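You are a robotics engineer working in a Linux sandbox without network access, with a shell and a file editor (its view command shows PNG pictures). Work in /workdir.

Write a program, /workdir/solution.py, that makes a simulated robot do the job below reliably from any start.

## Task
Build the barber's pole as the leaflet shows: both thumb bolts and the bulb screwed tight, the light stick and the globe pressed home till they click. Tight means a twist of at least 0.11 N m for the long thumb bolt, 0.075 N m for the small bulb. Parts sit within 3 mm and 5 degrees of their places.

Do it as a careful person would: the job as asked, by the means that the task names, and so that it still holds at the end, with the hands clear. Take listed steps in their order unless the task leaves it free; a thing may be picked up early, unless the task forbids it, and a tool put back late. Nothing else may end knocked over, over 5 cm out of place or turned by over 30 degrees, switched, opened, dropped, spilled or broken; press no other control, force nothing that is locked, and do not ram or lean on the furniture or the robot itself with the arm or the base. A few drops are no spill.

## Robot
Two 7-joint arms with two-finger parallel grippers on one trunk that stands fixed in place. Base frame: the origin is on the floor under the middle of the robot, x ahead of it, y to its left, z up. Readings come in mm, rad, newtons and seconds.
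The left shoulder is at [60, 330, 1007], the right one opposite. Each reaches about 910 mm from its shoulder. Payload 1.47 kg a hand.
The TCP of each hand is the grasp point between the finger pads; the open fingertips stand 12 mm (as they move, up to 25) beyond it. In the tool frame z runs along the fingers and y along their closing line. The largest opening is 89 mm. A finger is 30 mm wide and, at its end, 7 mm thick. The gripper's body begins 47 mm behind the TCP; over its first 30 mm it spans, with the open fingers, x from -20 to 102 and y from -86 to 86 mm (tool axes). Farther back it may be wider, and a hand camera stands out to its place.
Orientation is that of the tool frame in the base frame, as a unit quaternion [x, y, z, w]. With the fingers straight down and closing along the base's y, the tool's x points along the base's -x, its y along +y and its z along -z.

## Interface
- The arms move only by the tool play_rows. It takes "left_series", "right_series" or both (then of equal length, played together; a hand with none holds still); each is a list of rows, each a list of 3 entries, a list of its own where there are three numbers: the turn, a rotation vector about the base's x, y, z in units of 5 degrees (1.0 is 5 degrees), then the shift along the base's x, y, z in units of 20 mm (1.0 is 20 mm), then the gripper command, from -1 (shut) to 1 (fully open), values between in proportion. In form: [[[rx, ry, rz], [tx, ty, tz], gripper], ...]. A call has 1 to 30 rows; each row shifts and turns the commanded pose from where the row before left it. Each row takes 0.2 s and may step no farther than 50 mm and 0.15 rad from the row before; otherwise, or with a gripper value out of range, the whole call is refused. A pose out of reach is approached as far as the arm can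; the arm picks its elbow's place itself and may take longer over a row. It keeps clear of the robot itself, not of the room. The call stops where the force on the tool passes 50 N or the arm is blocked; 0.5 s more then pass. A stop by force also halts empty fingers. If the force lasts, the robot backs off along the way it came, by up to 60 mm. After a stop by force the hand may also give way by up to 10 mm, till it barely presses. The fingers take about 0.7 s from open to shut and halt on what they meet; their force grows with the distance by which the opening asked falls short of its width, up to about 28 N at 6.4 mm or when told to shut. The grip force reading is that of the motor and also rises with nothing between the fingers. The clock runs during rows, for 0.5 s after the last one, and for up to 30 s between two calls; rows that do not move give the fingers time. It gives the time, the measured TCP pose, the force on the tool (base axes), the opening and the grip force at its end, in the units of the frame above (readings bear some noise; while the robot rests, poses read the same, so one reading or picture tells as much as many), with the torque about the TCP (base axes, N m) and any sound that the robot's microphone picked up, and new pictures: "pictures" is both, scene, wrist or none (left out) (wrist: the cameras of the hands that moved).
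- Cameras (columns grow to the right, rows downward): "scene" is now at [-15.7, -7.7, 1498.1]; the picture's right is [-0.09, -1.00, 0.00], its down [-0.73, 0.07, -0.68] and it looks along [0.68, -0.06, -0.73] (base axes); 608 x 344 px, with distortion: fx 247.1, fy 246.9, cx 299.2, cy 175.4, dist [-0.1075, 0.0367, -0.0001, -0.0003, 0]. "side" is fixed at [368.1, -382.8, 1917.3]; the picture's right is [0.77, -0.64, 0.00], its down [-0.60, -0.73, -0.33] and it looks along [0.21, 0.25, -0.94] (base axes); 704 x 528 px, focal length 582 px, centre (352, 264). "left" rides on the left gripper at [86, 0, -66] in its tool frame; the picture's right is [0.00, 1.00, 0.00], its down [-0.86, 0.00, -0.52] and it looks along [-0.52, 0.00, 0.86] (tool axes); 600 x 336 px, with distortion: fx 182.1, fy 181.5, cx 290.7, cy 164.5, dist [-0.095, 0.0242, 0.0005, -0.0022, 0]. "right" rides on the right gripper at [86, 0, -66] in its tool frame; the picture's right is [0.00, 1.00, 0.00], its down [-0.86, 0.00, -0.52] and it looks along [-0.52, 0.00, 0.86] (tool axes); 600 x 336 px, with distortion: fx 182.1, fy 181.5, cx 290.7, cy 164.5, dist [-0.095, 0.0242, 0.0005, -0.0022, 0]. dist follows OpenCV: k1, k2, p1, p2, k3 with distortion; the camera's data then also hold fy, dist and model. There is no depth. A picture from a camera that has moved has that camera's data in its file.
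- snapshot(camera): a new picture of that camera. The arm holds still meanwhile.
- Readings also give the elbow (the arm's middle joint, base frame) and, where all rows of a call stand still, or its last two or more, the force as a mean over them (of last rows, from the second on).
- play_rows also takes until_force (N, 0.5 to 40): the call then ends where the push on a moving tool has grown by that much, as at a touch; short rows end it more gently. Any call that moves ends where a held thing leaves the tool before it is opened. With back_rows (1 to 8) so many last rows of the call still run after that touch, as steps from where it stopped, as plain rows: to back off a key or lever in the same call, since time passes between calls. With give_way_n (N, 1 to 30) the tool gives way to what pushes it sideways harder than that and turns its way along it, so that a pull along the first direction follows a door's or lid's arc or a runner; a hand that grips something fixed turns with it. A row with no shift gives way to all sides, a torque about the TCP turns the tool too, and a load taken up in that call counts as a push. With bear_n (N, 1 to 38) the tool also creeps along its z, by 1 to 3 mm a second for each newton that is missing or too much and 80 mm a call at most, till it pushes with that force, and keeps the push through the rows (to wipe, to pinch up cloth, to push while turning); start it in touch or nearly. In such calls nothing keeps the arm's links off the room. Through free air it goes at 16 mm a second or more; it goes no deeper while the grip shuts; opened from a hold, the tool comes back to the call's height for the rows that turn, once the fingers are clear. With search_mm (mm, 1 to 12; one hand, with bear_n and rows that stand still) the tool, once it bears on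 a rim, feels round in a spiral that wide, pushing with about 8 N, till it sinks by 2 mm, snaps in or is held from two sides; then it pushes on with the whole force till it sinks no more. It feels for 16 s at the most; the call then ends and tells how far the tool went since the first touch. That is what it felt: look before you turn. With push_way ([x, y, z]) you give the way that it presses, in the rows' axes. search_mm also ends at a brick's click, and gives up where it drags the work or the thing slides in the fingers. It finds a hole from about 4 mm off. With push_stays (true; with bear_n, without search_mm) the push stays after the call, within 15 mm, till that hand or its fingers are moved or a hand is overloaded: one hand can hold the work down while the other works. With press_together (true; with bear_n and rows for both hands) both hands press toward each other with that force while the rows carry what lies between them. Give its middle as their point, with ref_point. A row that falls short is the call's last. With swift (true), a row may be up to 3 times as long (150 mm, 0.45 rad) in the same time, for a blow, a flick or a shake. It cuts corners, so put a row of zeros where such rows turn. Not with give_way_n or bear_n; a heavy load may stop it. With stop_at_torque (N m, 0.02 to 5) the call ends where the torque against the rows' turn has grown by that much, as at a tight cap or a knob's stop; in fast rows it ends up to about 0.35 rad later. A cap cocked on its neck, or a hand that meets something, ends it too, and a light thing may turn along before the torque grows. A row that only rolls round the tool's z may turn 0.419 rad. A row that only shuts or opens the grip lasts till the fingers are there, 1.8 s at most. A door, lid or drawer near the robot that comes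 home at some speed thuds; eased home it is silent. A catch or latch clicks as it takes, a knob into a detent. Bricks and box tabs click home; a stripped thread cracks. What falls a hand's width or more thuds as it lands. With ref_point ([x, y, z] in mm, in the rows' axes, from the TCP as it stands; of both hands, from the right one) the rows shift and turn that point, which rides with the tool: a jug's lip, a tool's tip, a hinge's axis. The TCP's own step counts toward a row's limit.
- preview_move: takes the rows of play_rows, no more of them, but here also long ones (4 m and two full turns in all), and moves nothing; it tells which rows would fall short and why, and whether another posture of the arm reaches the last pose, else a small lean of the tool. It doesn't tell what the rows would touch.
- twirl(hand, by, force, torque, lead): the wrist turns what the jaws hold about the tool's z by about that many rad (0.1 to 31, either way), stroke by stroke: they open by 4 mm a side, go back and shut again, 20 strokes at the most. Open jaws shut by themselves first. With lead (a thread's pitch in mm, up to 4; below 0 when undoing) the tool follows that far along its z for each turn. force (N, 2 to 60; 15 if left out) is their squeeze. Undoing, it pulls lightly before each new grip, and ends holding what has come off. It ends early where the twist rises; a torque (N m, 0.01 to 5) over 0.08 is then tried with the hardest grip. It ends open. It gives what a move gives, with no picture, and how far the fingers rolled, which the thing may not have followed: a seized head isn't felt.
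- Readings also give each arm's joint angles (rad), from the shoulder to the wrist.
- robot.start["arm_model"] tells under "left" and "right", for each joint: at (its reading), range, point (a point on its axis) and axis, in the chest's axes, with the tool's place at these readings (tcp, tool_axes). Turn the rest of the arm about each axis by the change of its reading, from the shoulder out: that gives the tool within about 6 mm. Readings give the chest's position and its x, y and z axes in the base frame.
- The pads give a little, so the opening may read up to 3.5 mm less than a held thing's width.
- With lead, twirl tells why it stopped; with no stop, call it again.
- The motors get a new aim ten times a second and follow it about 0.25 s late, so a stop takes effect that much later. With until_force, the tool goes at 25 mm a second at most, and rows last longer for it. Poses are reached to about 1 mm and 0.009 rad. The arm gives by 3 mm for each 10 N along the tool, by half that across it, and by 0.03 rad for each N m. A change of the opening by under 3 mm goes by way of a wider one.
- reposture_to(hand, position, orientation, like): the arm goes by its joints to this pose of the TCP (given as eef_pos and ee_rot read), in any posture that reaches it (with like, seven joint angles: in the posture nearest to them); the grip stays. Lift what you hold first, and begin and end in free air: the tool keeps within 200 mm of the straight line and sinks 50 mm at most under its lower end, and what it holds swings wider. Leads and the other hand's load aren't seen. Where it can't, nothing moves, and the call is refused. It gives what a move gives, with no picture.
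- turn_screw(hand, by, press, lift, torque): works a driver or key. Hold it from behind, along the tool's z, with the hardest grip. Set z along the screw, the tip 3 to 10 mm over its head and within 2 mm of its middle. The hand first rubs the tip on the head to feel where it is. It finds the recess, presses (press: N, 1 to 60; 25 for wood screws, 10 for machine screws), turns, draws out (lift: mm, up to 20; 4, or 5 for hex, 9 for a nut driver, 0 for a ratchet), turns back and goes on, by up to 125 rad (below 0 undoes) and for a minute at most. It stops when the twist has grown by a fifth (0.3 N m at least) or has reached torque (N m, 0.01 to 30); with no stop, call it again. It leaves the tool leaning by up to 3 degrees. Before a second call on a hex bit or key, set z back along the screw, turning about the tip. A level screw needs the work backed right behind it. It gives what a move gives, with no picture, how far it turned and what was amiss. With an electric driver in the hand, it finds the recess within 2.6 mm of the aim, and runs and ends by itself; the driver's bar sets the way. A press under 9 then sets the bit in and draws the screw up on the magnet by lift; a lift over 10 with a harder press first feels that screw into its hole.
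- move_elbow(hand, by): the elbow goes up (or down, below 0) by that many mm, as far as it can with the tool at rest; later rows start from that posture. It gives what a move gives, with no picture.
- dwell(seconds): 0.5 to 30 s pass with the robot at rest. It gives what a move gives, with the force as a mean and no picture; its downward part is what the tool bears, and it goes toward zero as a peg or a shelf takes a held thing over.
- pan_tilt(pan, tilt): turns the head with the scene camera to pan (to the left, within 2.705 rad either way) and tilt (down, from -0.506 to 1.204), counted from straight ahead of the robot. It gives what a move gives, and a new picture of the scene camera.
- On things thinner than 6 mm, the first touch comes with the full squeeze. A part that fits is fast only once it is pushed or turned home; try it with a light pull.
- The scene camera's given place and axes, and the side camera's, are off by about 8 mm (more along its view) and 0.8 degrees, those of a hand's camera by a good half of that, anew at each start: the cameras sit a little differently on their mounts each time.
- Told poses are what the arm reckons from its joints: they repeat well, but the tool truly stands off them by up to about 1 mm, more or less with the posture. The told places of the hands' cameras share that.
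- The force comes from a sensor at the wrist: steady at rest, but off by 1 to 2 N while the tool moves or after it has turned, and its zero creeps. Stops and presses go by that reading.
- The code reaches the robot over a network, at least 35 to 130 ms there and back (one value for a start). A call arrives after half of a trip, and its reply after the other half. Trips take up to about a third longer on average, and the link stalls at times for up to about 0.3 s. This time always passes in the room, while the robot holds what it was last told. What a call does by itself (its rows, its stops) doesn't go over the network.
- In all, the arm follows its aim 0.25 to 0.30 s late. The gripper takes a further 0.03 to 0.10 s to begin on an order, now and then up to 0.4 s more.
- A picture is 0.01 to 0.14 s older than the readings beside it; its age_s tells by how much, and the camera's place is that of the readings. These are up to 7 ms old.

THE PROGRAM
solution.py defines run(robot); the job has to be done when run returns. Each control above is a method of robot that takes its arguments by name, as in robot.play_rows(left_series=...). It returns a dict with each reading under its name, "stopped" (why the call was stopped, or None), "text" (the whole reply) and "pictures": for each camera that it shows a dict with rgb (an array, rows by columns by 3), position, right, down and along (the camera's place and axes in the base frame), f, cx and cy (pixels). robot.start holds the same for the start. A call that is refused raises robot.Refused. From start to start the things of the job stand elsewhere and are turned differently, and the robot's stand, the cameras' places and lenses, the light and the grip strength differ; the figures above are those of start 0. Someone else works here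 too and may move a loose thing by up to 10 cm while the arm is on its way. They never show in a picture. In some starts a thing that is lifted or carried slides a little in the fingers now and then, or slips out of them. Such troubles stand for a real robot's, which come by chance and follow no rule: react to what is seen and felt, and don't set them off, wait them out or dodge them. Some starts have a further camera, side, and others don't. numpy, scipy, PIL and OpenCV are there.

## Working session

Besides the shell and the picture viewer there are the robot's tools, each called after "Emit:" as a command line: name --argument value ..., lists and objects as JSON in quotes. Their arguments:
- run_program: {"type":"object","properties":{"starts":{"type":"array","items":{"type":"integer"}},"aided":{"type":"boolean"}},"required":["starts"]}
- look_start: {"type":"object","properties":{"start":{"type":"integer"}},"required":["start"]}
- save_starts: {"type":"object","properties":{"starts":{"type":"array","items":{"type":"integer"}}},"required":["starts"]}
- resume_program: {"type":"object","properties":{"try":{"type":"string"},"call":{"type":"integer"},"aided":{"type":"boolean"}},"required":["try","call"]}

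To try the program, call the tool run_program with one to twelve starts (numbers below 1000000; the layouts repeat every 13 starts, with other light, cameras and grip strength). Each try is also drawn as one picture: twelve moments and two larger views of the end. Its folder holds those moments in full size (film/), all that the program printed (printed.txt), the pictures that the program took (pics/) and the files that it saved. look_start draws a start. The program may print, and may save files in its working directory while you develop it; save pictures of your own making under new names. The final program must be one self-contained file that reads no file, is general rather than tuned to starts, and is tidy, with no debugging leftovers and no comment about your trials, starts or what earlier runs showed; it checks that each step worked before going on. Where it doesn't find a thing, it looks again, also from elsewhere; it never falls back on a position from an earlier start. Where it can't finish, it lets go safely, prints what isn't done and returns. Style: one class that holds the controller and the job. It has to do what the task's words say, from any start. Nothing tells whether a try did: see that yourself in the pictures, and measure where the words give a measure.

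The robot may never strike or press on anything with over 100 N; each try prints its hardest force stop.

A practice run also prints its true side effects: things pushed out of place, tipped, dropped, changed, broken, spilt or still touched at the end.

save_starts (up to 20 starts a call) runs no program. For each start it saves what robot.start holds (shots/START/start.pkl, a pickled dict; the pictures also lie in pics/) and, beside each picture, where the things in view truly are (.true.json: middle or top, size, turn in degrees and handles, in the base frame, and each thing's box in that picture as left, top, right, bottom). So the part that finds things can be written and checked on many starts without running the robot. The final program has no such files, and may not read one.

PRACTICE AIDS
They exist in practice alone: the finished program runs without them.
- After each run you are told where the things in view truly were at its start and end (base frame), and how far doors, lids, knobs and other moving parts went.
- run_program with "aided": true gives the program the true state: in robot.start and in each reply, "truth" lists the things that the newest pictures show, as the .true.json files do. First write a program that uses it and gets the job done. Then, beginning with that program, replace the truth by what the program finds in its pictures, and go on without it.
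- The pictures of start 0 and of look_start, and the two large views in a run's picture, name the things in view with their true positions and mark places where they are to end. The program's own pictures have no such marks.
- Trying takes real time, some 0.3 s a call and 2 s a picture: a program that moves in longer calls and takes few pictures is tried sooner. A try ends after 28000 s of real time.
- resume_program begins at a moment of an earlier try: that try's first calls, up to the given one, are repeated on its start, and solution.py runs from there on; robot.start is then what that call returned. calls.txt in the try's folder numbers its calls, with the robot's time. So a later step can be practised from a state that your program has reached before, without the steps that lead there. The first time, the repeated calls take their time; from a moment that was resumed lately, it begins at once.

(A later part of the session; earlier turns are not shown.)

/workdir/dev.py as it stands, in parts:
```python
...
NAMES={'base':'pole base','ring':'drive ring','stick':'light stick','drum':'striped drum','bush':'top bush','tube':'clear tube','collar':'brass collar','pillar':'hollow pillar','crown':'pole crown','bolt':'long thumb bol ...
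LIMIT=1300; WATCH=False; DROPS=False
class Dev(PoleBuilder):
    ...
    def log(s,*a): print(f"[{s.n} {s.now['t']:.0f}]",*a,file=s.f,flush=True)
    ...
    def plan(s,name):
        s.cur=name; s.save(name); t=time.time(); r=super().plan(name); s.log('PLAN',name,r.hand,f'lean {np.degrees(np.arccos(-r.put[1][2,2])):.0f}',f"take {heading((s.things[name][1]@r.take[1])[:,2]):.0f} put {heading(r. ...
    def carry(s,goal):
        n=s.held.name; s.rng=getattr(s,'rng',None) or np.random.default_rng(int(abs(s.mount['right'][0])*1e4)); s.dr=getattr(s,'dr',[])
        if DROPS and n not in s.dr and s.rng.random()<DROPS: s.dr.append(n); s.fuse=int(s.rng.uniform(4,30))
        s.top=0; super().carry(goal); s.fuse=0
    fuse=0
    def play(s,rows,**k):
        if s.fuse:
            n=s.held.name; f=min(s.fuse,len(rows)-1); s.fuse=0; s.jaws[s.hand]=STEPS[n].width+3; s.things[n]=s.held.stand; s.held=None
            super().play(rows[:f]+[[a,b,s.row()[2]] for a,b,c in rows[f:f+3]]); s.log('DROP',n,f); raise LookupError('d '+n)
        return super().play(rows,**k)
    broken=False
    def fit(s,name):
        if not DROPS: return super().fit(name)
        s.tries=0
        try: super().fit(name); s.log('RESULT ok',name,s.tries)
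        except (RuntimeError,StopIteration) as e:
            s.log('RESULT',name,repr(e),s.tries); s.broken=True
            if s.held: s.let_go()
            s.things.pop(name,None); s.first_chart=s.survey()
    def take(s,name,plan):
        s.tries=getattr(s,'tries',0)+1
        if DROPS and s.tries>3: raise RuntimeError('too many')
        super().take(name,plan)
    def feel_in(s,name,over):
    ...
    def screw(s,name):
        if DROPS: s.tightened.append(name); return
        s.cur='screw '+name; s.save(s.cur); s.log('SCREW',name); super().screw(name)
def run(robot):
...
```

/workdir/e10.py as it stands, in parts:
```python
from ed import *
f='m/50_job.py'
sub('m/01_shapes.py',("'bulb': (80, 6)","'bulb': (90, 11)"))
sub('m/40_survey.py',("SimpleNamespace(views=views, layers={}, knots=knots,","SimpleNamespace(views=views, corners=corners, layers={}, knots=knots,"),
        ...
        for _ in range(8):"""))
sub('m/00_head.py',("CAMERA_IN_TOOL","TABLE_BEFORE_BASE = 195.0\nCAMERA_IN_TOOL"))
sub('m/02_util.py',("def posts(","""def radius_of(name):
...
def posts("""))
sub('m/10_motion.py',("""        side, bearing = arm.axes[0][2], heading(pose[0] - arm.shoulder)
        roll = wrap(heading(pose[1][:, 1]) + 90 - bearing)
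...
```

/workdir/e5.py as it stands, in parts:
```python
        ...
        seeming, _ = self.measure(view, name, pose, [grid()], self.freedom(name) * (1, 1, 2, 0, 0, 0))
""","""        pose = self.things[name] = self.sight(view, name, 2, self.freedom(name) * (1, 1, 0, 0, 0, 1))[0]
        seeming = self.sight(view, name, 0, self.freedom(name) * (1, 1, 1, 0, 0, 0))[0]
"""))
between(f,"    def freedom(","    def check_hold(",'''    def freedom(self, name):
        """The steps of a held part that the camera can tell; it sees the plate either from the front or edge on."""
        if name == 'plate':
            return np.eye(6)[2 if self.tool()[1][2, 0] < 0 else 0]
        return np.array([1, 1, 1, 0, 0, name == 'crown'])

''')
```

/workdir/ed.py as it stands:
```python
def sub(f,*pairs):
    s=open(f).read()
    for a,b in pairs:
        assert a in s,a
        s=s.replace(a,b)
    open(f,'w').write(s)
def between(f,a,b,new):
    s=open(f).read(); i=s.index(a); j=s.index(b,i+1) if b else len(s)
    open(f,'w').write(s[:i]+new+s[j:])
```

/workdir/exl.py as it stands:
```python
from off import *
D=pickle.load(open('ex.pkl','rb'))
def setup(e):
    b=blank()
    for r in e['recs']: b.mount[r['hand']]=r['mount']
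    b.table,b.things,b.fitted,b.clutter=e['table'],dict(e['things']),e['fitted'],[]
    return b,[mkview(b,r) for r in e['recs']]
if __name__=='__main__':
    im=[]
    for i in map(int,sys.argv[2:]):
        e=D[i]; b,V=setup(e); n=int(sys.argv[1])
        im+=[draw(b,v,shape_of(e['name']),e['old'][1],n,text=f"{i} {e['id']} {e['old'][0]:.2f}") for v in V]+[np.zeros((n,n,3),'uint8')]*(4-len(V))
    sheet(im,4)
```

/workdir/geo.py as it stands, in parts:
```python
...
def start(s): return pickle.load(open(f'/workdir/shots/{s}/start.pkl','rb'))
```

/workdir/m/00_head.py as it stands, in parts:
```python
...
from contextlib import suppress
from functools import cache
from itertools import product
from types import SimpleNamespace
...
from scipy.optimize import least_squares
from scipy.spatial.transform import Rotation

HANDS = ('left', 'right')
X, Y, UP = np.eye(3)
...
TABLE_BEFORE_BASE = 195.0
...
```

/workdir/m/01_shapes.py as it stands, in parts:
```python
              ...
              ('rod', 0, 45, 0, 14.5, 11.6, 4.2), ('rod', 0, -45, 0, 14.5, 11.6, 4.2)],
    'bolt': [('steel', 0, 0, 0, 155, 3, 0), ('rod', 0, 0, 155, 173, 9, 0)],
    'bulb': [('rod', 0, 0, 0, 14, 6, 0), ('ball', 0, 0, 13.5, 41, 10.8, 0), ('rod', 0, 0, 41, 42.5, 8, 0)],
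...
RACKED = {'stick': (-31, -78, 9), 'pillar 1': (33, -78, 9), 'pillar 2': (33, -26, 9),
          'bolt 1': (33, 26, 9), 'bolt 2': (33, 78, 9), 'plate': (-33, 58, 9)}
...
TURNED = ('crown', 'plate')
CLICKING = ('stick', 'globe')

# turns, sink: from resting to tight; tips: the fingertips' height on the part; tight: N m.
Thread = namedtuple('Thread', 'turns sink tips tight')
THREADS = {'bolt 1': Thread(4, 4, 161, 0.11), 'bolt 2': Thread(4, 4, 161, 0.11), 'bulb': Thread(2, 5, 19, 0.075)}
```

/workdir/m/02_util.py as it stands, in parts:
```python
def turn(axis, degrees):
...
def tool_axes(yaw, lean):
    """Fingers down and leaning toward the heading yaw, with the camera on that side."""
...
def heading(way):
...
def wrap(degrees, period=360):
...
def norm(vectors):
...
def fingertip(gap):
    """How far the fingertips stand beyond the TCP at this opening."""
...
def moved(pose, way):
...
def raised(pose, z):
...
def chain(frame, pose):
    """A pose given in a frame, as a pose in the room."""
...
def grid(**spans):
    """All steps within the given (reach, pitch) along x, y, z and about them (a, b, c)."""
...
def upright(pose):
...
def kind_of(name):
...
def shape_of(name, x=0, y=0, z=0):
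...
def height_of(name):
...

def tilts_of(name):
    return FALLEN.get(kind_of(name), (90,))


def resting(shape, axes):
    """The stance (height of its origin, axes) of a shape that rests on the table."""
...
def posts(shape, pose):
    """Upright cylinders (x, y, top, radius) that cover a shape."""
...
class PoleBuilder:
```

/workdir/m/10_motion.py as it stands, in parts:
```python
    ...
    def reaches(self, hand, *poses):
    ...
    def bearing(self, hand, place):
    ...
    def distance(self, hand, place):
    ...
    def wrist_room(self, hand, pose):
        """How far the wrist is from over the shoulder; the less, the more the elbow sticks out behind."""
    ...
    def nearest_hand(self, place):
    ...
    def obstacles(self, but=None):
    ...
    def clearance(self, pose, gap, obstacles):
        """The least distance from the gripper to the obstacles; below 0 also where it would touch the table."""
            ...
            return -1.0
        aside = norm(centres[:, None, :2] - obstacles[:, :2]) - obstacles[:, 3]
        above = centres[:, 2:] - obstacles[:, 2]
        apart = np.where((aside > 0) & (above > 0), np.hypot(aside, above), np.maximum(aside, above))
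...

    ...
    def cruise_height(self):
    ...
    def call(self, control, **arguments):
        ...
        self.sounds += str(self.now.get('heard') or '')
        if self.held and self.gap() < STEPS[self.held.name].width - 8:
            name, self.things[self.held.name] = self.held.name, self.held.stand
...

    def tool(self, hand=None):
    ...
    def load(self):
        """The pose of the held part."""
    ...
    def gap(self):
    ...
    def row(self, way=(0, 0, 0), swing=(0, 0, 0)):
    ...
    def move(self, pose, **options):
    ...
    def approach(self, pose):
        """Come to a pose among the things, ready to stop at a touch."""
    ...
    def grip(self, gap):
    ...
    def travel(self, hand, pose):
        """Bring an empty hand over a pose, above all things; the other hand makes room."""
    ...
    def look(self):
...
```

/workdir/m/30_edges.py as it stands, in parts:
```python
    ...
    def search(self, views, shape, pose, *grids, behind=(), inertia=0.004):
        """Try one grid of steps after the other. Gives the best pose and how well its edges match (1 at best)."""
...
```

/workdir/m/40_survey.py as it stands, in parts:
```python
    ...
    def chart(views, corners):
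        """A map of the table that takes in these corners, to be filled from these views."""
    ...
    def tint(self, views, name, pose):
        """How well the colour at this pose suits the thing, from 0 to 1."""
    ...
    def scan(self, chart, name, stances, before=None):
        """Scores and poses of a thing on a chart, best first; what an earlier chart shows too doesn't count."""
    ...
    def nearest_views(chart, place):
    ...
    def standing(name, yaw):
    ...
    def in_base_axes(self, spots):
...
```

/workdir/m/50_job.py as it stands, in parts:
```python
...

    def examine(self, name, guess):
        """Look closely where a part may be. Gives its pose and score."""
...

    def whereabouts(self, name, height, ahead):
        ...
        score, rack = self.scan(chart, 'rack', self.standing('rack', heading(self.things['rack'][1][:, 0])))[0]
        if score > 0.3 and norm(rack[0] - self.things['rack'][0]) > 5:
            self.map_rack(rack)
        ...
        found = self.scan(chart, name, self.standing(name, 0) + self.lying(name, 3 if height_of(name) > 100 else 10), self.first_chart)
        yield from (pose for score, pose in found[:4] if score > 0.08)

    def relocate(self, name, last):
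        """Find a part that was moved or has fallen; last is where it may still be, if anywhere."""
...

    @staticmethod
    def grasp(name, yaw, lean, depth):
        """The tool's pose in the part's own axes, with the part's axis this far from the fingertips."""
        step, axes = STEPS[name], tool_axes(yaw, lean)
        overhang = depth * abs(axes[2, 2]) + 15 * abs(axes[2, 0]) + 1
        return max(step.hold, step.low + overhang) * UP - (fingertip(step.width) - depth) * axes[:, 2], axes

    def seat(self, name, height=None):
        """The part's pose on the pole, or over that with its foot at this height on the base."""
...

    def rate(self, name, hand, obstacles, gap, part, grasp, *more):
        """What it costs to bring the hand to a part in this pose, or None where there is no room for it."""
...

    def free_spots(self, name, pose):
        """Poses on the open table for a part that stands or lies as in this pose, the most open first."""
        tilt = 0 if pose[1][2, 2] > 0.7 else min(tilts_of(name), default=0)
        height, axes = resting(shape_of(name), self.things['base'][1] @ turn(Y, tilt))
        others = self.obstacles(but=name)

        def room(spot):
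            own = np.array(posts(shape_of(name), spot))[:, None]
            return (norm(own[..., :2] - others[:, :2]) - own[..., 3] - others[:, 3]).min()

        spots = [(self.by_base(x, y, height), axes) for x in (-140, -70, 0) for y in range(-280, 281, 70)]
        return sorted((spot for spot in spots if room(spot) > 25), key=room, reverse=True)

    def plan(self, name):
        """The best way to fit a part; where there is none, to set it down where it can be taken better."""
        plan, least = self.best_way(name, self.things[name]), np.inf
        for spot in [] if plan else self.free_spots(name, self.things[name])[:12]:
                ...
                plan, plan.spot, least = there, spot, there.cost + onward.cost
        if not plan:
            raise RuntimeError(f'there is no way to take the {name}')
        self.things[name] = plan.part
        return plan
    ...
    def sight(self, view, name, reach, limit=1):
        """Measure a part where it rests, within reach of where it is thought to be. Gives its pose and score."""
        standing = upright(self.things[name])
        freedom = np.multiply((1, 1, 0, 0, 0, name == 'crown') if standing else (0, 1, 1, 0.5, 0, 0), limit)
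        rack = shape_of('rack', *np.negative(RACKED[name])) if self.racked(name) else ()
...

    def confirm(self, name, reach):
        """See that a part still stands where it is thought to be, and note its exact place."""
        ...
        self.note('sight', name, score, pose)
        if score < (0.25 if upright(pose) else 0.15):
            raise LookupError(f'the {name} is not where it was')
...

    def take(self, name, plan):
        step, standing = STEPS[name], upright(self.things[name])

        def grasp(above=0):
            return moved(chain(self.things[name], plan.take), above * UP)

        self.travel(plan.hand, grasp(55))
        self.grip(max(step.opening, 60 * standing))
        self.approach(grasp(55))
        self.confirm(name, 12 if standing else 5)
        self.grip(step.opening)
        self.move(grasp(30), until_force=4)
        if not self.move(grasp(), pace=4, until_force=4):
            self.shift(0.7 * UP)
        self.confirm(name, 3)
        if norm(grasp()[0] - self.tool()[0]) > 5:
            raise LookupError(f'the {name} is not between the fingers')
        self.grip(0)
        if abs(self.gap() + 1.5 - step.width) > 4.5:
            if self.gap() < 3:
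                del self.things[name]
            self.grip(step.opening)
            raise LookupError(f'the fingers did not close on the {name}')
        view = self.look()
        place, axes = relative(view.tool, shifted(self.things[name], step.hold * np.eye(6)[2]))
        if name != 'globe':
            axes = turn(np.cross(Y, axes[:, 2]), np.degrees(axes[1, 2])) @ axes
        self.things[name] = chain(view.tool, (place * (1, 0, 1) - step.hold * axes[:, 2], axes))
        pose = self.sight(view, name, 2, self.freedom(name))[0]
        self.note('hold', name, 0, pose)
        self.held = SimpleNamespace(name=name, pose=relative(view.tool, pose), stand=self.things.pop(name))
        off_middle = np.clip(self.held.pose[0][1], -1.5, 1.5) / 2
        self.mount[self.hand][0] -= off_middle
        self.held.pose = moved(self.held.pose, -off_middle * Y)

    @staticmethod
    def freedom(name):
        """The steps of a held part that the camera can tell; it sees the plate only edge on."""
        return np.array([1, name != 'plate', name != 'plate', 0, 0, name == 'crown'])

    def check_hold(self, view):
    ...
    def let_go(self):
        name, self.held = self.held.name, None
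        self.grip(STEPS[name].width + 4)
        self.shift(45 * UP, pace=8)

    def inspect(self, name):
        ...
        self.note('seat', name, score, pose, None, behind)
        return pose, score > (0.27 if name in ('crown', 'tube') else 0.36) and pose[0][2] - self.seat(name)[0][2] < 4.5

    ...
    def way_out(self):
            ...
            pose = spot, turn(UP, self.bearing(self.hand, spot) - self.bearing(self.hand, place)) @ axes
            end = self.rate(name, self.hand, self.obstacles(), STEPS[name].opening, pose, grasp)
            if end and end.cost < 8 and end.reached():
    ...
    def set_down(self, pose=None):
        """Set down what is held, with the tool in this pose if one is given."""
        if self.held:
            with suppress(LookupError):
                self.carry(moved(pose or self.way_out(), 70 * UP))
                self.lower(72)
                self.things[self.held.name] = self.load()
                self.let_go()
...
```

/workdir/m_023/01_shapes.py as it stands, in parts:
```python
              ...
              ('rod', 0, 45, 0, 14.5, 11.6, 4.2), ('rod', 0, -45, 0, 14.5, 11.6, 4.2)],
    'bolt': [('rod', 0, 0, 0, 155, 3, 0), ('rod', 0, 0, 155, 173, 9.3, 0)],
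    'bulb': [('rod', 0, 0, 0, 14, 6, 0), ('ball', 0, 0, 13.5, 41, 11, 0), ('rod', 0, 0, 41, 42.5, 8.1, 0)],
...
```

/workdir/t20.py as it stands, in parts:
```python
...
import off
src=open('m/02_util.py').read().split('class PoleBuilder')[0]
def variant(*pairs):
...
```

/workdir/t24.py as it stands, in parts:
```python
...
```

```bash
cd /workdir && python t24.py 350 36 104 && python - <<'E'
from off import *
for d,rec in load('028_start66'):
    b=blank(); first=None
    for i,r in enumerate(rec):
        if 'survey' not in r: continue
        cur,n,st,corners=r['survey']; b.__dict__.update(pickle.loads(st))
        nxt=rec[i+1]['label'].split(' ',1)[1]
        ch=b.chart([mkview(b,q) for q in rec[i-n+1:i+1]],corners)
        if first is None or nxt!=cur: first=ch; continue
        if cur=='crown':
            T=[t for q in rec[i-n+1:i+1] for t in q['truth'] if t['name']=='pole crown'][0]; p=tpose(T); V=b.nearest_views(ch,p[0])
            print(T,b.search(V,shape_of('crown'),p,grid(x=(3,1),y=(3,1)))[1],b.tint(V,'crown',p),b.in_base_axes(p[0][:2]))
            o=b.obstacles(); print(o[norm(o[:,:2]-p[0][:2])<o[:,3]+5]); break
E
```

```text
{'name': 'pole crown', 'centre': [664.0, 122.0, 759.0], 'size': [114.0, 58.0, 38.0], 'yaw': 164.0, 'tilt': 0, 'foot_top_z': [740.0, 778.0]} 0.4576063092727264 0.9943480060729049 [-38.05 161.9 ]
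[]
```

View /workdir/v/a.png

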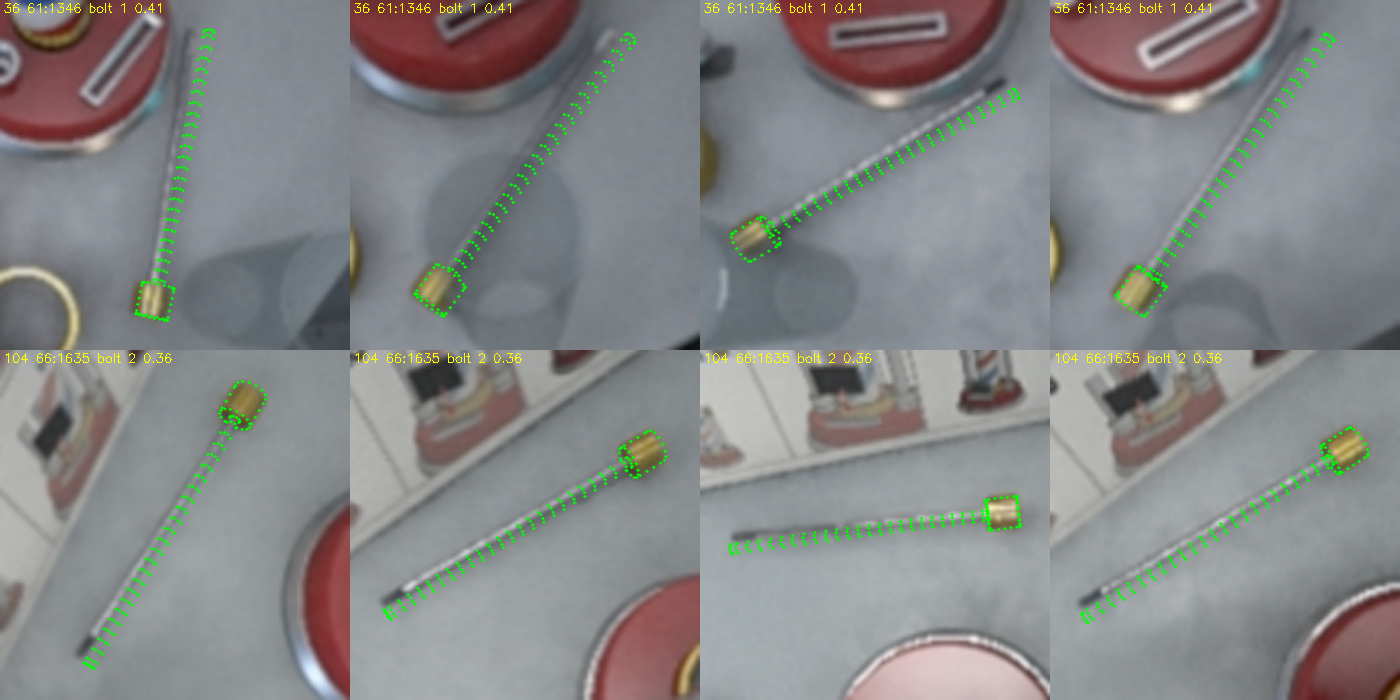

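```bash
cd /workdir && cat > e.py <<'E'
from ed import *
sub('m/01_shapes.py',("'bolt': [('steel',","'bolt': [('rod',"))
sub('m/50_job.py',("if score > 0.3 and norm(rack","if score > 0.2 and norm(rack"),
('''        yield from (pose for score, pose in found[:4] if score > 0.08)
''','''        yield from (pose for score, pose in found[:4] if score > 0.08)
        yield self.scan(chart, name, self.standing(name, 0))[0][1]
'''))
E
python e.py; cat t5.py; ls shots | head -3; grep -E "RESULT|DROP" runs/028*/log.txt | cut -c10-110 | grep -v "ok\|DROP\|Stop"
```

```text
from off import *
import os
S=pickle.load(open('shots/5/start.pkl','rb'))
for s,b0,rec,T in data():
    if len(sys.argv)>1 and s not in sys.argv[1:]: continue
    b=PoleBuilder(SimpleNamespace(start=S)); b.mount=b0.mount
    b.things['base']=tpose([t for t in T if t['name']=='pole base'][0]); b.things['rack']=rackpose(T)
    for n in TINTS:
        if n in NAMES: b.things[n]=tpose([t for t in T if t['name']==NAMES[n]][0])
    for name, spot in RACKED.items(): b.things[name]=chain(b.things['rack'],(np.array(spot),np.eye(3)))
    b.clutter=[(*b.by_base(-40+x,570+y,0)[:2],910,20) for x in(-50,-25,0,25,50) for y in(-50,0,50)]
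    o=s; t0=time.time()
    for n in STEPS:
        try:
            if n not in os.environ.get("P",n).split(","): raise KeyError
            r=b.plan(n); ob=b.obstacles(n); g=chain(b.things[n],r.take); p=chain(b.seat(n,STEPS[n].seat[2]+STEPS[n].fall),r.put)
            b.hand=r.hand; b.tool=lambda *a:g; keep=b.things.pop(n); b.held=SimpleNamespace(name=n,pose=relative(g,keep)); goal=chain(r.spot,r.put) if r.spot else b.lookout(n,chain(b.seat(n,STEPS[n].mouth),r.put))
            W={w:b.low_way(goal,w) for w in range(-120,121,40)}; w=min(W,key=lambda w:b.risk(W[w])); b.things[n]=keep; y=W[w]
            bad=sum(not b.reaches(r.hand,(q[:3],turn(UP,q[3])@g[1])) for q in y[::4]); print(f"{n[:3]} {w} z{np.median(y[:,2])-y[0,2]:.0f}/{y[:,2].max()-max(goal[0][2],y[0,2]):.0f} x{b.in_base_axes(y[:,:2])[:,0].min():.0f}{' BAD'*bool(bad)}",end='|')
            if r.spot: print('via',r.spot[0],b.wrist_room(r.hand,g),b.wrist_room(r.hand,chain(r.spot,b.best_way(n,r.spot).take)))
            o+=f" |{n[:3]} w{b.wrist_room(r.hand,g):.0f},{b.wrist_room(r.hand,b.lookout(n,p)):.0f} {r.hand[0]}{np.degrees(np.arcsin(r.put[1][2,0])):.0f} {wrap(heading(g[1][:,2])-b.bearing(r.hand,g[0])):.0f},{wrap(heading(p[1][:,2])-b.bearing(r.hand,p[0])):.0f} c{min(99,b.clearance(g,STEPS[n].opening,ob)):.0f},{b.clearance(p,STEPS[n].width+5,ob):.0f}"
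        except KeyError: pass
        except RuntimeError as e: o+=f' |{n} NONE'
        b.things.pop(n); b.fitted[n]=STEPS[n].seat
    print(); (re.sub(r' \|(?!col|pla|\w+( \d)? NONE)[^|]*(?= \|)','',o),'%.0fs'%(time.time()-t0))
0
1
10
start60/log.txt:[232 379] RESULT stick RuntimeError('there is no way to take the stick') 1
start61/log.txt:[470 782] RESULT bush RuntimeError('there is no way to take the bush') 1
start61/log.txt:[729 1166] RESULT collar RuntimeError('too many') 4
start61/log.txt:[1252 1888] RESULT crown RuntimeError('the crown is not to be seen') 1
start61/log.txt:[1618 2380] RESULT bolt 1 RuntimeError('too many') 4
start61/log.txt:[1758 2590] RESULT bolt 2 RuntimeError('too many') 4
start61/log.txt:[1896 2777] RESULT bulb RuntimeError('there is no way to take the bulb') 1
start62/log.txt:[181 298] RESULT ring RuntimeError('there is no way to take the ring') 1
start63/log.txt:[230 388] RESULT ring RuntimeError('too many') 4
start63/log.txt:[381 586] RESULT stick RuntimeError('there is no way to take the stick') 3
start66/log.txt:[1262 1899] RESULT pillar 2 RuntimeError('the pillar 2 is not to be seen') 1
start66/log.txt:[1396 2082] RESULT crown RuntimeError('the crown is not to be seen') 1
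```

```bash
cd /workdir && cat > t26.py <<'E'
from off import *
import collections
S=pickle.load(open('shots/5/start.pkl','rb')); k=int(sys.argv[1]); N=int(sys.argv[2])
F=sorted(glob.glob('runs/029*/states.pkl')+glob.glob('runs/027_start[56][24599]/states.pkl'))
names=sys.argv[3].split(',') if len(sys.argv)>3 else [n for n in STEPS if n not in('crown','bolt 1','pillar 1')]
for n in names[k::2]:
    rng=np.random.default_rng(1); C=collections.Counter(); t0=time.time(); bad=[]
    while sum(C.values())<N:
        b=PoleBuilder(SimpleNamespace(start=S)); b.__dict__.update(pickle.loads(pickle.load(open(F[rng.integers(len(F))],'rb'))[n][1]))
        o=b.things.pop(n)[0]; c=o+(b.things['base'][0]-o)*rng.uniform(0,.9)**2+np.r_[rng.normal(0,50+30*(height_of(n)>100),2),0]
        h,ax=resting(shape_of(n),turn(UP,rng.uniform(0,360))@turn(Y,rng.choice(tilts_of(n)))); p=c-ax[:,2]*height_of(n)/2; p[2]=b.table+h
        own=np.array(posts(shape_of(n),(p,ax)))[:,None]; ob=b.obstacles(); gap=(norm(own[...,:2]-ob[:,:2])-own[...,3]-ob[:,3]).min(0)
        top=ob[gap<0,2].max(initial=b.table)
        if top>b.table+10 or b.in_base_axes(c[:2])[0]<-200: continue
        p[2]+=top-b.table; b.things[n]=p,ax
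        try: r=b.plan(n); C['via' if r.spot else 'direct']+=1
        except RuntimeError: C['none']+=1; bad.append(f"d{min(b.distance(h,c) for h in HANDS):.0f}g{gap[ob[:,2]>b.table+25].min():.0f}"+'R'*int(top>b.table))
    print(n,dict(C),f'{(time.time()-t0)/N:.1f}s',*bad,flush=True)
E
export OMP_NUM_THREADS=1 OPENBLAS_NUM_THREADS=1; timeout 570 python t26.py 0 16 >o0.txt 2>&1 & timeout 570 python t26.py 1 16 >o1.txt 2>&1; wait; cat o0.txt o1.txt
```

```text
ring {'none': 13, 'direct': 3} 3.6s d539g79 d835g168 d551g58 d479g0 d576g63 d596g32 d665g67 d720g32 d529g96 d595g49 d809g46 d804g104 d592g77
drum {'direct': 16} 2.1s
tube {'direct': 16} 2.6s
pillar 2 {'direct': 8, 'none': 8} 10.0s d832g84 d680g2R d773g2R d688g21 d581g15 d813g112 d715g8 d826g3
bulb {'direct': 11, 'none': 5} 5.8s d772g85 d798g97 d788g78 d740g25 d802g101
plate {'direct': 11, 'none': 4, 'via': 1} 0.9s d669g31 d609g18R d744g33 d669g12
stick {'direct': 4, 'none': 12} 2.7s d796g68 d587g13 d590g3 d625g6R d570g10 d623g2R d545g21R d765g52 d488g29 d713g97 d534g35R d561g18
bush {'none': 11, 'direct': 5} 8.3s d741g2 d648g3 d537g99 d543g97 d532g107 d584g68 d628g9 d591g57 d804g5 d714g43 d520g15
collar {'direct': 16} 2.0s
bolt 2 {'direct': 3, 'none': 13} 9.2s d717g33 d685g22 d843g41 d658g1 d720g11R d680g2R d815g47 d625g6R d839g55 d605g24 d797g42 d755g46 d716g34
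globe {'via': 2, 'direct': 8, 'none': 6} 10.1s d753g43 d562g66 d667g6R d735g142 d718g71 d728g36
```

```bash
cd /workdir && cp -r m m_029 && cat > e.py <<'E'
from ed import *
between('m/50_job.py','''    @staticmethod
    def grasp(''','    def seat(','''    @staticmethod
    def grasp(name, yaw, lean, depth, hold):
        """The tool's pose in the part's own axes, with the part's axis this far from the fingertips."""
        step, axes = STEPS[name], tool_axes(yaw, lean)
        overhang = depth * abs(axes[2, 2]) + 15 * abs(axes[2, 0]) + 1
        return max(hold, step.low + overhang) * UP - (fingertip(step.width) - depth) * axes[:, 2], axes

''')
between('m/50_job.py','    def rate(','    def free_spots(','''    def rate(self, hand, obstacles, gap, part, grasp, *more):
        """What it costs to bring the hand to a part in this pose, or None where there is no room for it."""
        pose = chain(part, grasp)
        askew = abs(wrap(heading(pose[1][:, 2]) - self.bearing(hand, pose[0]))) * norm(pose[1][:2, 2])
        room = min(self.clearance(each, gap, obstacles) for each in (pose, *more)) if askew < 50 else 0
        if room < 0.5:
            return None
        lifted = raised(pose, self.cruise_height()) if upright(part) else moved(pose, 90 * UP)
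        cost = ((askew / 20) ** 2 + np.interp(room, (0, 3, 14), (13, 4, 0)) + 30 * abs(pose[1][2, 1])
                + max(0, 270 - self.wrist_room(hand, pose)) / 10)
        return SimpleNamespace(cost=cost, grasp=grasp, reached=cache(lambda: self.reaches(hand, pose, lifted, *more)))

    def takes(self, name, part, anyhow=False):
        """The ways to take a part from this pose so that it can be fitted, or else anyhow; the best first."""
        step, obstacles, standing = STEPS[name], self.obstacles(but=name), upright(part)
        parts, holds = [part], {step.hold: step.width}
        if standing:
            leans = range(-20, 70, 5) if anyhow else (60, 65) if name in FROM_THE_SIDE else range(10, 70, 5)
        else:
            leans = range(-160, 170, 10) if anyhow else range(60 if name in FROM_THE_SIDE else 10, 95, 5)
            if kind_of(name) in REVERSIBLE and not anyhow:
                parts.append(chain(part, (height_of(name) * UP, turn(X, 180))))
            if anyhow:
                holds |= {hold: 2 * shape_of(name)[0][5] for hold in range(30, step.hold - 20, 25)}
        hands = [hand for hand in HANDS if self.mount[hand].any() and self.distance(hand, part[0]) < 1000]
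        found = []
        for part, lean, yaw in product(parts, leans, sides_of(name)):
            _, cant, rise = (part[1] @ tool_axes(yaw, lean))[2]
            for hand, (hold, width) in product(hands, holds.items()) if abs(cant) < 0.52 and rise < -0.35 else []:
                for depth in [17] if standing else [17, 13, 10, 7, 5, 3, 1.5, 0]:
                    grasp = self.grasp(name, yaw, lean, depth, hold)
                    if take := self.rate(hand, obstacles, step.opening + width - step.width, part, grasp):
                        vars(take).update(hand=hand, part=part, yaw=yaw, width=width, manner=(lean, depth, hold))
                        take.cost += self.distance(hand, part[0]) / 200 + 30 / (depth + 2)
                        take.cost += 0 if anyhow and not standing else abs(lean - step.lean) / 8
                        found.append(take)
                        break
        return sorted(found, key=lambda take: take.cost)

    def puts(self, name, spot, obstacles, hand, manner):
        """The ways to bring a part that is held in this manner to a spot on the table, or else to its seat."""
        step, found = STEPS[name], {}
        for yaw in sides_of(name) if not spot or upright(spot) else [180 * (manner[0] < 0)]:
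            grasp = self.grasp(name, yaw, *manner)
            if spot:
                found[yaw] = self.rate(hand, obstacles, step.width + 4, spot, grasp)
            elif self.hangs_free(name, grasp):
                found[yaw] = self.rate(hand, obstacles, step.width + 4, self.seat(name, step.seat[2] + step.fall), grasp,
                                       self.lookout(name, chain(self.seat(name, step.mouth), grasp)))
        return sorted(((yaw, put) for yaw, put in found.items() if put), key=lambda item: item[1].cost)

    def best_way(self, name, takes, spot=None):
        """The best way to bring a part by one of these takes to a spot on the table or to its seat, if there is one."""
        puts, plan, least = cache(partial(self.puts, name, spot, self.obstacles(but=name))), None, np.inf
        for take in takes:
            cost = take.cost + max(self.distance(take.hand, pose[0]) for pose in (take.part, spot or self.seat(name))) / 200
            for yaw, put in puts(take.hand, take.manner) if cost < least and take.reached() else []:
                if cost + put.cost < least and (name != 'crown' or (take.yaw - yaw) % 180 == 0) and put.reached():
                    least = cost + put.cost
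                    plan = SimpleNamespace(cost=least, hand=take.hand, part=take.part, width=take.width,
                                           take=take.grasp, put=put.grasp, spot=spot)
        return plan

''')
between('m/50_job.py','        plan, least = self.best_way(name, self.things[name]), np.inf','        if not plan:','''        part = self.things[name]
        plan = self.best_way(name, self.takes(name, part))
        if not plan:
            takes, least = self.takes(name, part, anyhow=True), np.inf
            for spot in self.free_spots(name, part)[:12]:
                there = self.best_way(name, takes, spot)
                onward = there and there.cost < least and self.best_way(name, self.takes(name, spot))
                if onward and there.cost + onward.cost < least:
                    plan, least = there, there.cost + onward.cost
''')
sub('m/50_job.py',("self.rate(name, self.hand,","self.rate(self.hand,"))
sub('m/00_head.py',("import cache","import cache, partial"))
sub('m/02_util.py',("def tilts_of(name):","""def sides_of(name):
    return (0, 180) if name == 'plate' else range(0, 360, 10)


def tilts_of(name):"""))
sub('m/10_motion.py',("        aside = norm(centres[:, None, :2] - obstacles[:, :2]) - obstacles[:, 3]\n","        aside = cdist(centres[:, :2], obstacles[:, :2]) - obstacles[:, 3]\n"))
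sub('m/00_head.py',("from scipy.spatial.transform","from scipy.spatial.distance import cdist\nfrom scipy.spatial.transform"))
E
python e.py; cat > t27.py <<'E'
import glob,pickle,time,numpy as np
from types import SimpleNamespace
M=[]
for d in('m_029','m'):
    g={}; exec(''.join(open(f).read() for f in sorted(glob.glob(d+'/*.py'))),g); M.append(g)
S=pickle.load(open('shots/5/start.pkl','rb')); T=[0,0]
for f in sorted(glob.glob('runs/029*/states.pkl')+glob.glob('runs/027_start[56][24599]/states.pkl')):
    St=pickle.load(open(f,'rb'))
    for n in M[0]['STEPS']:
        o=[]
        for k,g in enumerate(M):
            b=g['PoleBuilder'](SimpleNamespace(start=S)); b.__dict__.update(pickle.loads(St[n][1])); t=time.time(); r=b.plan(n); T[k]+=time.time()-t
            o.append(f"{r.hand} {np.degrees(np.arcsin(r.put[1][2,0])):.0f} {g['heading'](r.take[1][:,2]):.0f} {g['heading'](r.put[1][:,2]):.0f} {r.spot and r.spot[0].round()}")
        if o[0]!=o[1]: print(f[5:17],n,o)
print(T)
E
export OMP_NUM_THREADS=1 OPENBLAS_NUM_THREADS=1; python t27.py;  timeout 450 python t26.py 0 16 >o0.txt 2>&1 & timeout 450 python t26.py 1 16 >o1.txt 2>&1; wait; cat o0.txt o1.txt
```

```text
Still running in the background as job /tmp/bash_jobs.1000/daed55eb7ea0 (pid 23998).
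```

```bash
cd /workdir; sleep 20; cat /tmp/bash_jobs.1000/daed55eb7ea0/stdout /tmp/bash_jobs.1000/daed55eb7ea0/stderr; cat o0.txt o1.txt; top -bn1 | head -12
```

```text
029_start107 drum ['left 30 -30 -30 None', 'right 30 30 30 None']
[471.20872235298157, 226.30643582344055]
ring {'via': 7, 'direct': 4, 'none': 5} 2.6s d835g168 d720g32 d529g96 d809g46 d804g104
drum {'direct': 16} 0.4s
tube {'direct': 16} 0.6s
pillar 2 {'direct': 11, 'via': 3, 'none': 2} 2.6s d773g2R d826g3
bulb {'direct': 15, 'none': 1} 0.4s d740g25
plate {'direct': 11, 'none': 5} 0.2s d669g31 d609g18R d520g209 d744g33 d669g12
stick {'direct': 8, 'none': 5, 'via': 3} 2.4s d796g68 d587g13 d590g3 d765g52 d488g29
bush {'none': 3, 'via': 7, 'direct': 6} 1.5s d741g2 d648g3 d804g5
collar {'direct': 16} 0.7s
top - 11:13:22 up  7:56,  0 users,  load average: 1.98, 1.42, 1.47
Tasks: 84 total, 2 running, 82 sleep, 0 d-sleep, 0 stopped, 0 zombie
%Cpu(s): 44.4 us,  0.0 sy,  0.0 ni, 42.2 id,  2.2 wa,  0.0 hi,  2.2 si,  8.9 st 
MiB Mem :   3984.7 total,   3393.1 free,    415.6 used,    415.4 buff/cache     
MiB Swap:      0.0 total,      0.0 free,      0.0 used.   3569.1 avail Mem 

  PID USER      PR  NI    VIRT    RES    SHR S  %CPU  %MEM     TIME+ COMMAND
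24054 agent     20   0  416084  98216  50360 R  86.0   2.4   1:48.78 python3.13
24096 agent     20   0    8484   5612   3352 R   4.8   0.1   0:00.01 top
    1 root      10 -10   66540  13796   9928 S   0.0   0.3   2:32.65 process_a+
    2 root      20   0       0      0      0 S   0.0   0.0   0:00.00 kthreadd
    3 root      20   0       0      0      0 S   0.0   0.0   0:00.00 pool_work+
```

```bash
cd /workdir; sleep 30; cat o1.txt | tail -2; cat > e.py <<'E'
from ed import *
sub('t26.py',("+'R'*int(top>b.table))","+'R'*int(top>b.table)+why(b,n))"),("for n in names[k::2]:",'''def why(b,n):
    T=b.takes(n,b.things[n],True); R=[t for t in T[:300] if t.reached()]; S=b.free_spots(n,b.things[n])[:12]
    return f"(t{len(T)} r{len(R)} s{len(S)}"+(f" th{sum(bool(b.best_way(n,R,s)) for s in S)} on{sum(bool(b.best_way(n,b.takes(n,s))) for s in S)}" if R else '')+')'
for n in names[k::2]:'''))
E
python e.py; export OMP_NUM_THREADS=1 OPENBLAS_NUM_THREADS=1; timeout 450 python t26.py 0 16 'ring,bolt 2,stick,plate' >o0.txt 2>&1 & timeout 450 python t26.py 1 16 'ring,bolt 2,stick,plate' >o1.txt 2>&1; wait; cat o0.txt o1.txt
```

```text
bush {'none': 3, 'via': 7, 'direct': 6} 1.5s d741g2 d648g3 d804g5
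collar {'direct': 16} 0.7s
ring {'via': 7, 'direct': 4, 'none': 5} 5.1s d835g168(t196 r6 s6 th2 on1) d720g32(t128 r70 s6 th3 on1) d529g96(t133 r58 s3 th3 on0) d809g46(t166 r15 s6 th2 on1) d804g104(t186 r16 s6 th2 on1)
stick {'direct': 8, 'none': 5, 'via': 3} 3.5s d796g68(t160 r3 s2 th0 on1) d587g13(t142 r86 s1 th1 on0) d590g3(t32 r20 s1 th0 on1) d765g52(t77 r9 s6 th0 on2) d488g29(t170 r71 s2 th1 on1)
bolt 2 {'direct': 8, 'via': 3, 'none': 5} 8.4s d843g41(t290 r0 s11) d680g2R(t118 r41 s11 th0 on3) d815g47(t254 r0 s9) d797g42(t129 r8 s9 th0 on3) d716g34(t139 r23 s8 th1 on3)
plate {'direct': 11, 'none': 5} 0.4s d669g31(t2 r1 s12 th0 on10) d609g18R(t0 r0 s12) d520g209(t12 r3 s12 th0 on10) d744g33(t6 r1 s12 th0 on10) d669g12(t0 r0 s12)
```

```bash
cd /workdir; cat > e.py <<'E'
from ed import *
between('m/50_job.py','    def free_spots(','    def plan(','''    def free_spots(self, name, pose):
        """Poses just over the open table for a part that stands or lies as in this pose, the most open and near first."""
        tilt = 0 if pose[1][2, 2] > 0.7 else min(tilts_of(name), default=0)
        others, spots = self.obstacles(but=name), []
        for x, y, yaw in product(range(-140, 1, 35), range(-350, 351, 50), (0, -130, 130) if tilt else [0]):
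            height, axes = resting(shape_of(name), self.things['base'][1] @ turn(UP, yaw) @ turn(Y, tilt))
            middle = self.by_base(x, y, height + 3)
            spot = middle - height_of(name) / 2 * axes[:, 2] * (1, 1, 0), axes
            own = np.array(posts(shape_of(name), spot))
            room = (cdist(own[:, :2], others[:, :2]) - own[:, 3:] - others[:, 3]).min()
            if room > 20 and self.in_base_axes(own[:, :2])[:, 0].min() > -TABLE_BEFORE_BASE:
                reach = self.distance(self.nearest_hand(middle), middle)
                spots.append((max(reach, 560) + norm(middle - pose[0]) / 4 - 2 * min(room, 90), spot))
        return [spot for _, spot in sorted(spots, key=lambda item: item[0])]

''')
between('m/50_job.py','        part = self.things[name]\n        plan = self.best_way','        self.things[name] = plan.part','''        def detours():
            takes = self.takes(name, self.things[name], anyhow=True)
            for spot in self.free_spots(name, self.things[name])[:80]:
                there = self.best_way(name, takes, spot)
                if onward := there and self.best_way(name, self.takes(name, spot)):
                    there.cost += onward.cost
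                    yield there

        plan = (self.best_way(name, self.takes(name, self.things[name]))
                or min(islice(detours(), 5), key=lambda way: way.cost, default=None))
        if not plan:
            raise RuntimeError(f'there is no way to take the {name}')
''')
sub('m/00_head.py',("import product","import islice, product"))
sub('t26.py',("b.things[n])[:12]","b.things[n])[:80]"),(''' on{sum(bool(b.best_way(n,b.takes(n,s))) for s in S)}"''','"'))
E
python e.py; export OMP_NUM_THREADS=1 OPENBLAS_NUM_THREADS=1; timeout 500 python t26.py 0 16 'ring,bolt 2,stick,plate' >o0.txt 2>&1 & timeout 500 python t26.py 1 16 'ring,bolt 2,stick,plate' >o1.txt 2>&1; wait; cat o0.txt o1.txt
```

```text
ring {'via': 12, 'direct': 4} 3.0s
stick {'direct': 8, 'via': 8} 2.1s
bolt 2 {'direct': 8, 'via': 6, 'none': 2} 4.0s d843g41(t290 r0 s77) d815g47(t254 r0 s80)
plate {'direct': 11, 'via': 3, 'none': 2} 0.2s d609g18R(t0 r0 s80) d669g12(t0 r0 s80)
```

```bash
cd /workdir; cat > e.py <<'E'
from ed import *
between('m/50_job.py','        standing = upright(self.things[name])\n        freedom','    def confirm','''        pose = self.things[name]
        swing = min(3, 200 / height_of(name))
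        turns = name == 'crown' or not upright(pose)
        grids = [flat_steps(pose[1], grid(x=shift, y=shift, c=(swing * turns, pitch))) * limit
                 for shift, pitch in (((reach, 1), swing), ((0.5, 0.5), swing / 3))]
        doubt = np.r_[norm(pose[1][:2].T), swing * turns * abs(pose[1][2])] * limit
        rack = shape_of('rack', *np.negative(RACKED[name])) if self.racked(name) else ()
        return self.measure(view, name, pose, grids, doubt, rack)

''')
sub('m/50_job.py',("if score < (0.25 if upright(pose) else 0.15):","if score < (0.15 if not upright(pose) else 0.4 if name == 'plate' else 0.25):"),
("score > (0.27 if name in ('crown', 'tube') else 0.36)","score > SEATED_SCORE.get(name, 0.36)"))
sub('m/01_shapes.py',("CLICKING = ('stick', 'globe')\n","CLICKING = ('stick', 'globe')\n\n# How well a seated part's edges must match, where they are fainter or more easily mistaken than most.\nSEATED_SCORE = {'crown': 0.27, 'tube': 0.27, 'plate': 0.44}\n"))
between('m/50_job.py','    def take(self','    @staticmethod\n    def freedom','''    def take(self, name, plan):
        standing, opening = upright(self.things[name]), STEPS[name].opening - STEPS[name].width + plan.width

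        def grasp(above=0):
            return moved(chain(self.things[name], plan.take), above * UP)

        self.travel(plan.hand, grasp(55))
        self.grip(max(opening, 60 * standing))
        self.approach(grasp(55))
        self.confirm(name, 12 if standing else 4)
        self.grip(opening)
        self.move(grasp(30), until_force=4)
        if not self.move(grasp(), pace=4, until_force=4):
            self.shift(0.7 * UP)
        self.confirm(name, 3 if standing else 1)
        if norm(grasp()[0] - self.tool()[0]) > 5:
            raise LookupError(f'the {name} is not between the fingers')
        self.grip(0)
        if not max(plan.width - 6, 1.5) < self.gap() < plan.width + (3 if standing else 8):
            if self.gap() < 1.5:
                del self.things[name]
            self.grip(opening)
            raise LookupError(f'the fingers did not close on the {name}')
        self.measure_grip(name, max(plan.width, self.gap()))

    def measure_grip(self, name, width):
        """Note how a part sits in the fingers, which have just centred and squared it."""
        view, standing = self.look(), upright(self.things[name])
        place, axes = relative(view.tool, self.things[name])
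        hold = -place @ axes[:, 2]
        between = (place + hold * axes[:, 2]) * (1, 0, 1)
        if name != 'globe':
            axes = turn(np.cross(Y, axes[:, 2]), np.degrees(axes[1, 2])) @ axes
        self.things[name] = chain(view.tool, (between - hold * axes[:, 2], axes))
        pose = self.sight(view, name, 2, self.freedom(name) * (1, standing, 1, 1, 1, 1))[0]
        self.note('hold', name, 0, pose)
        pose = relative(view.tool, pose)
        off_middle = standing * np.clip(pose[0][1], -1.5, 1.5) / 2
        self.mount[self.hand][0] -= off_middle
        self.held = SimpleNamespace(name=name, pose=moved(pose, -off_middle * Y), width=width, stand=self.things.pop(name))

''')
sub('m/10_motion.py',("self.gap() < STEPS[self.held.name].width - 8:","self.gap() < max(self.held.width - 8, 1.2):"))
sub('m/50_job.py',('''        name, self.held = self.held.name, None
        self.grip(STEPS[name].width + 4)
''','''        width, self.held = self.held.width, None
        self.grip(width + 4)
'''),("self.lower(72)","self.lower(78)"),('''            if self.held:
                self.lower(300)
                self.let_go()
''','''            if self.held:
                with suppress(LookupError):
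                    self.lower(300)
                    self.let_go()
'''))
between('dev.py','    def carry(s,goal):','    def examine','''    def carry(s,goal):
        n=s.held.name; s.rng=getattr(s,'rng',None) or np.random.default_rng(int(abs(s.mount['right'][0])*1e4)); s.dr=getattr(s,'dr',[])
        if DROPS and n not in s.dr and s.rng.random()<DROPS.get(n,DROPS.get(kind_of(n),0)): s.fuse=(s.rng.uniform(25,90),99) if s.rng.random()<.6 else (999,int(s.rng.uniform(6,30)))
        s.dr.append(n); super().carry(goal); s.fuse=0
    fuse=0
    def play(s,rows,**k):
        if s.fuse:
            n=s.held.name; f=min(s.fuse[1],len(rows)-1,int((np.maximum.accumulate(np.cumsum([r[1][2]*20 for r in rows]))<s.fuse[0]).sum())); s.fuse=0; s.jaws[s.hand]=STEPS[n].width+3; s.things[n]=s.held.stand; s.held=None
            super().play(rows[:f]+[[a,b,s.row()[2]] for a,b,c in rows[f:f+3]]); s.log('DROP',n,f); raise LookupError('d '+n)
        return super().play(rows,**k)
    def fit(s,name):
        s.tries=0
        try: super().fit(name); s.log('RESULT ok',name,s.tries)
        except RuntimeError as e:
            s.log('RESULT',name,repr(e),s.tries)
            if not DROPS or kind_of(name) not in('bolt','bulb','globe','collar','bush'): raise
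            print(e); s.set_down()
            if s.held: s.let_go()
    def take(s,name,plan):
        s.tries+=1
        if DROPS and s.tries>5: raise RuntimeError('too many '+name)
        super().take(name,plan)
''')
sub('dev.py',("        if DROPS: s.tightened.append(name); return\n","        if DROPS and name!='bulb': s.tightened.append(name); return\n"),("r.spot and r.spot[0]); return r","r.spot and r.spot[0],f'cant {np.degrees((s.things[name][1]@r.take[1])[2,1]):.0f} w{r.width:.0f}'); return r"))
E
python e.py; cat m/*.py dev.py | sed "s/DROPS=False/DROPS={'stick':.3,'pillar':.3,'bolt':.8,'bulb':.7,'globe':.8,'plate':1}/; s/LIMIT=1300/LIMIT=2500/" > solution.py; python -c "import solution"; python -m pyflakes solution.py | head; python - <<'E'
from off import *
S=pickle.load(open('shots/5/start.pkl','rb'))
b=PoleBuilder(SimpleNamespace(start=S)); b.__dict__.update(pickle.loads(pickle.load(open('runs/027_start69/states.pkl','rb'))['globe'][1])); b.things.pop('globe'); b.fitted['globe']=STEPS['globe'].seat
r=b.plan('plate'); print(r.spot,r.cost,b.wrist_room('right',chain(r.spot,r.put)),b.wrist_room('right',chain(r.spot,b.best_way('plate',b.takes('plate',r.spot)).take)))
E
grep "PLAN plate" runs/027_start69/log.txt
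```

```text
(array([ 439.53, -352.9 ,  742.68]), array([[ 0.7 ,  0.72,  0.  ],
       [-0.72,  0.7 ,  0.  ],
       [ 0.  ,  0.  ,  1.  ]])) 29.33504176602019 362.9446646436993 259.5813550300477
[577 1043] PLAN plate right lean 0 take 0 put 0 1.7s [ 489.7 -303.3  739.7]
[606 1094] PLAN plate right lean 60 take -46 put 0 0.0s None
python3.13: No module named pyflakes
```

```bash
cd /workdir; python - <<'E'
from off import *
S=pickle.load(open('shots/5/start.pkl','rb'))
b=PoleBuilder(SimpleNamespace(start=S)); b.__dict__.update(pickle.loads(pickle.load(open('runs/027_start69/states.pkl','rb'))['globe'][1])); b.things.pop('globe'); b.fitted['globe']=STEPS['globe'].seat
T=b.takes('plate',b.things['plate'],True)
for i,s in enumerate(b.free_spots('plate',b.things['plate'])):
    a=b.best_way('plate',T,s); o=a and b.best_way('plate',b.takes('plate',s))
    if o: print(i,s[0].round(),f"{a.cost:.1f} {o.cost:.1f} {b.wrist_room('right',chain(s,o.take)):.0f}",end=' | ')
E
grep -H shelf runs/02[79]*/log.txt | sed 's/.*start//; s/.log.*shelf//' | tr '\n' ' '
```

```text
0 [ 404. -388.  743.] 13.9 19.0 210 | 1 [ 511. -283.  743.] 14.5 16.2 359 | 2 [ 440. -353.  743.] 14.2 15.2 260 | 4 [ 475. -318.  743.] 14.3 15.2 309 | 5 [ 547. -248.  743.] 14.7 17.3 408 | 6 [ 571. -273.  743.] 14.8 16.8 413 | 8 [ 286. -697.  743.] 14.3 27.2 205 | 12 [ 607. -238.  743.] 15.0 17.9 463 | 13 [ 596. -298.  743.] 14.9 16.5 421 | 14 [ 632. -264.  743.] 15.1 17.5 470 | 15 [ 536. -308.  743.] 14.9 15.8 364 | 16 [ 428. -413.  743.] 14.4 17.8 220 | 20 [ 620. -323.  743.] 15.0 16.2 432 | 21 [ 656. -289.  743.] 15.2 17.2 479 | 23 [ 464. -378.  743.] 14.7 14.0 268 | 26 [ 500. -343.  743.] 14.7 14.7 316 | 27 [ 392. -448.  743.] 22.8 21.5 174 | 28 [ 368. -423.  743.] 13.8 23.0 162 | 31 [ 680. -314.  743.] 15.3 17.0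 491 | 32 [ 667. -229.  743.] 15.3 18.5 518 | 33 [ 645. -349.  743.] 15.1 16.1 445 | 34 [ 560. -333.  743.] 15.9 15.5 373 | 37 [ 692. -254.  743.] 15.4 18.2 527 | 39 [ 716. -279.  743.] 16.3 17.9 538 | 40 [ 584. -358.  743.] 17.5 19.2 385 | 52 (207, 605) 53 (193, 516) 54 (177, 324) 55 (177, 316) 57 (177, 304) 59 (212, 301) 69 (155, 638) 82 (153, 33) 100 (158, 532) 101 (144, 486) 102 (196, 7) 103 (216, 307) 104 (206, 617) 105 (189, 407) 106 (177, 311) 107 (172, 184) 
```

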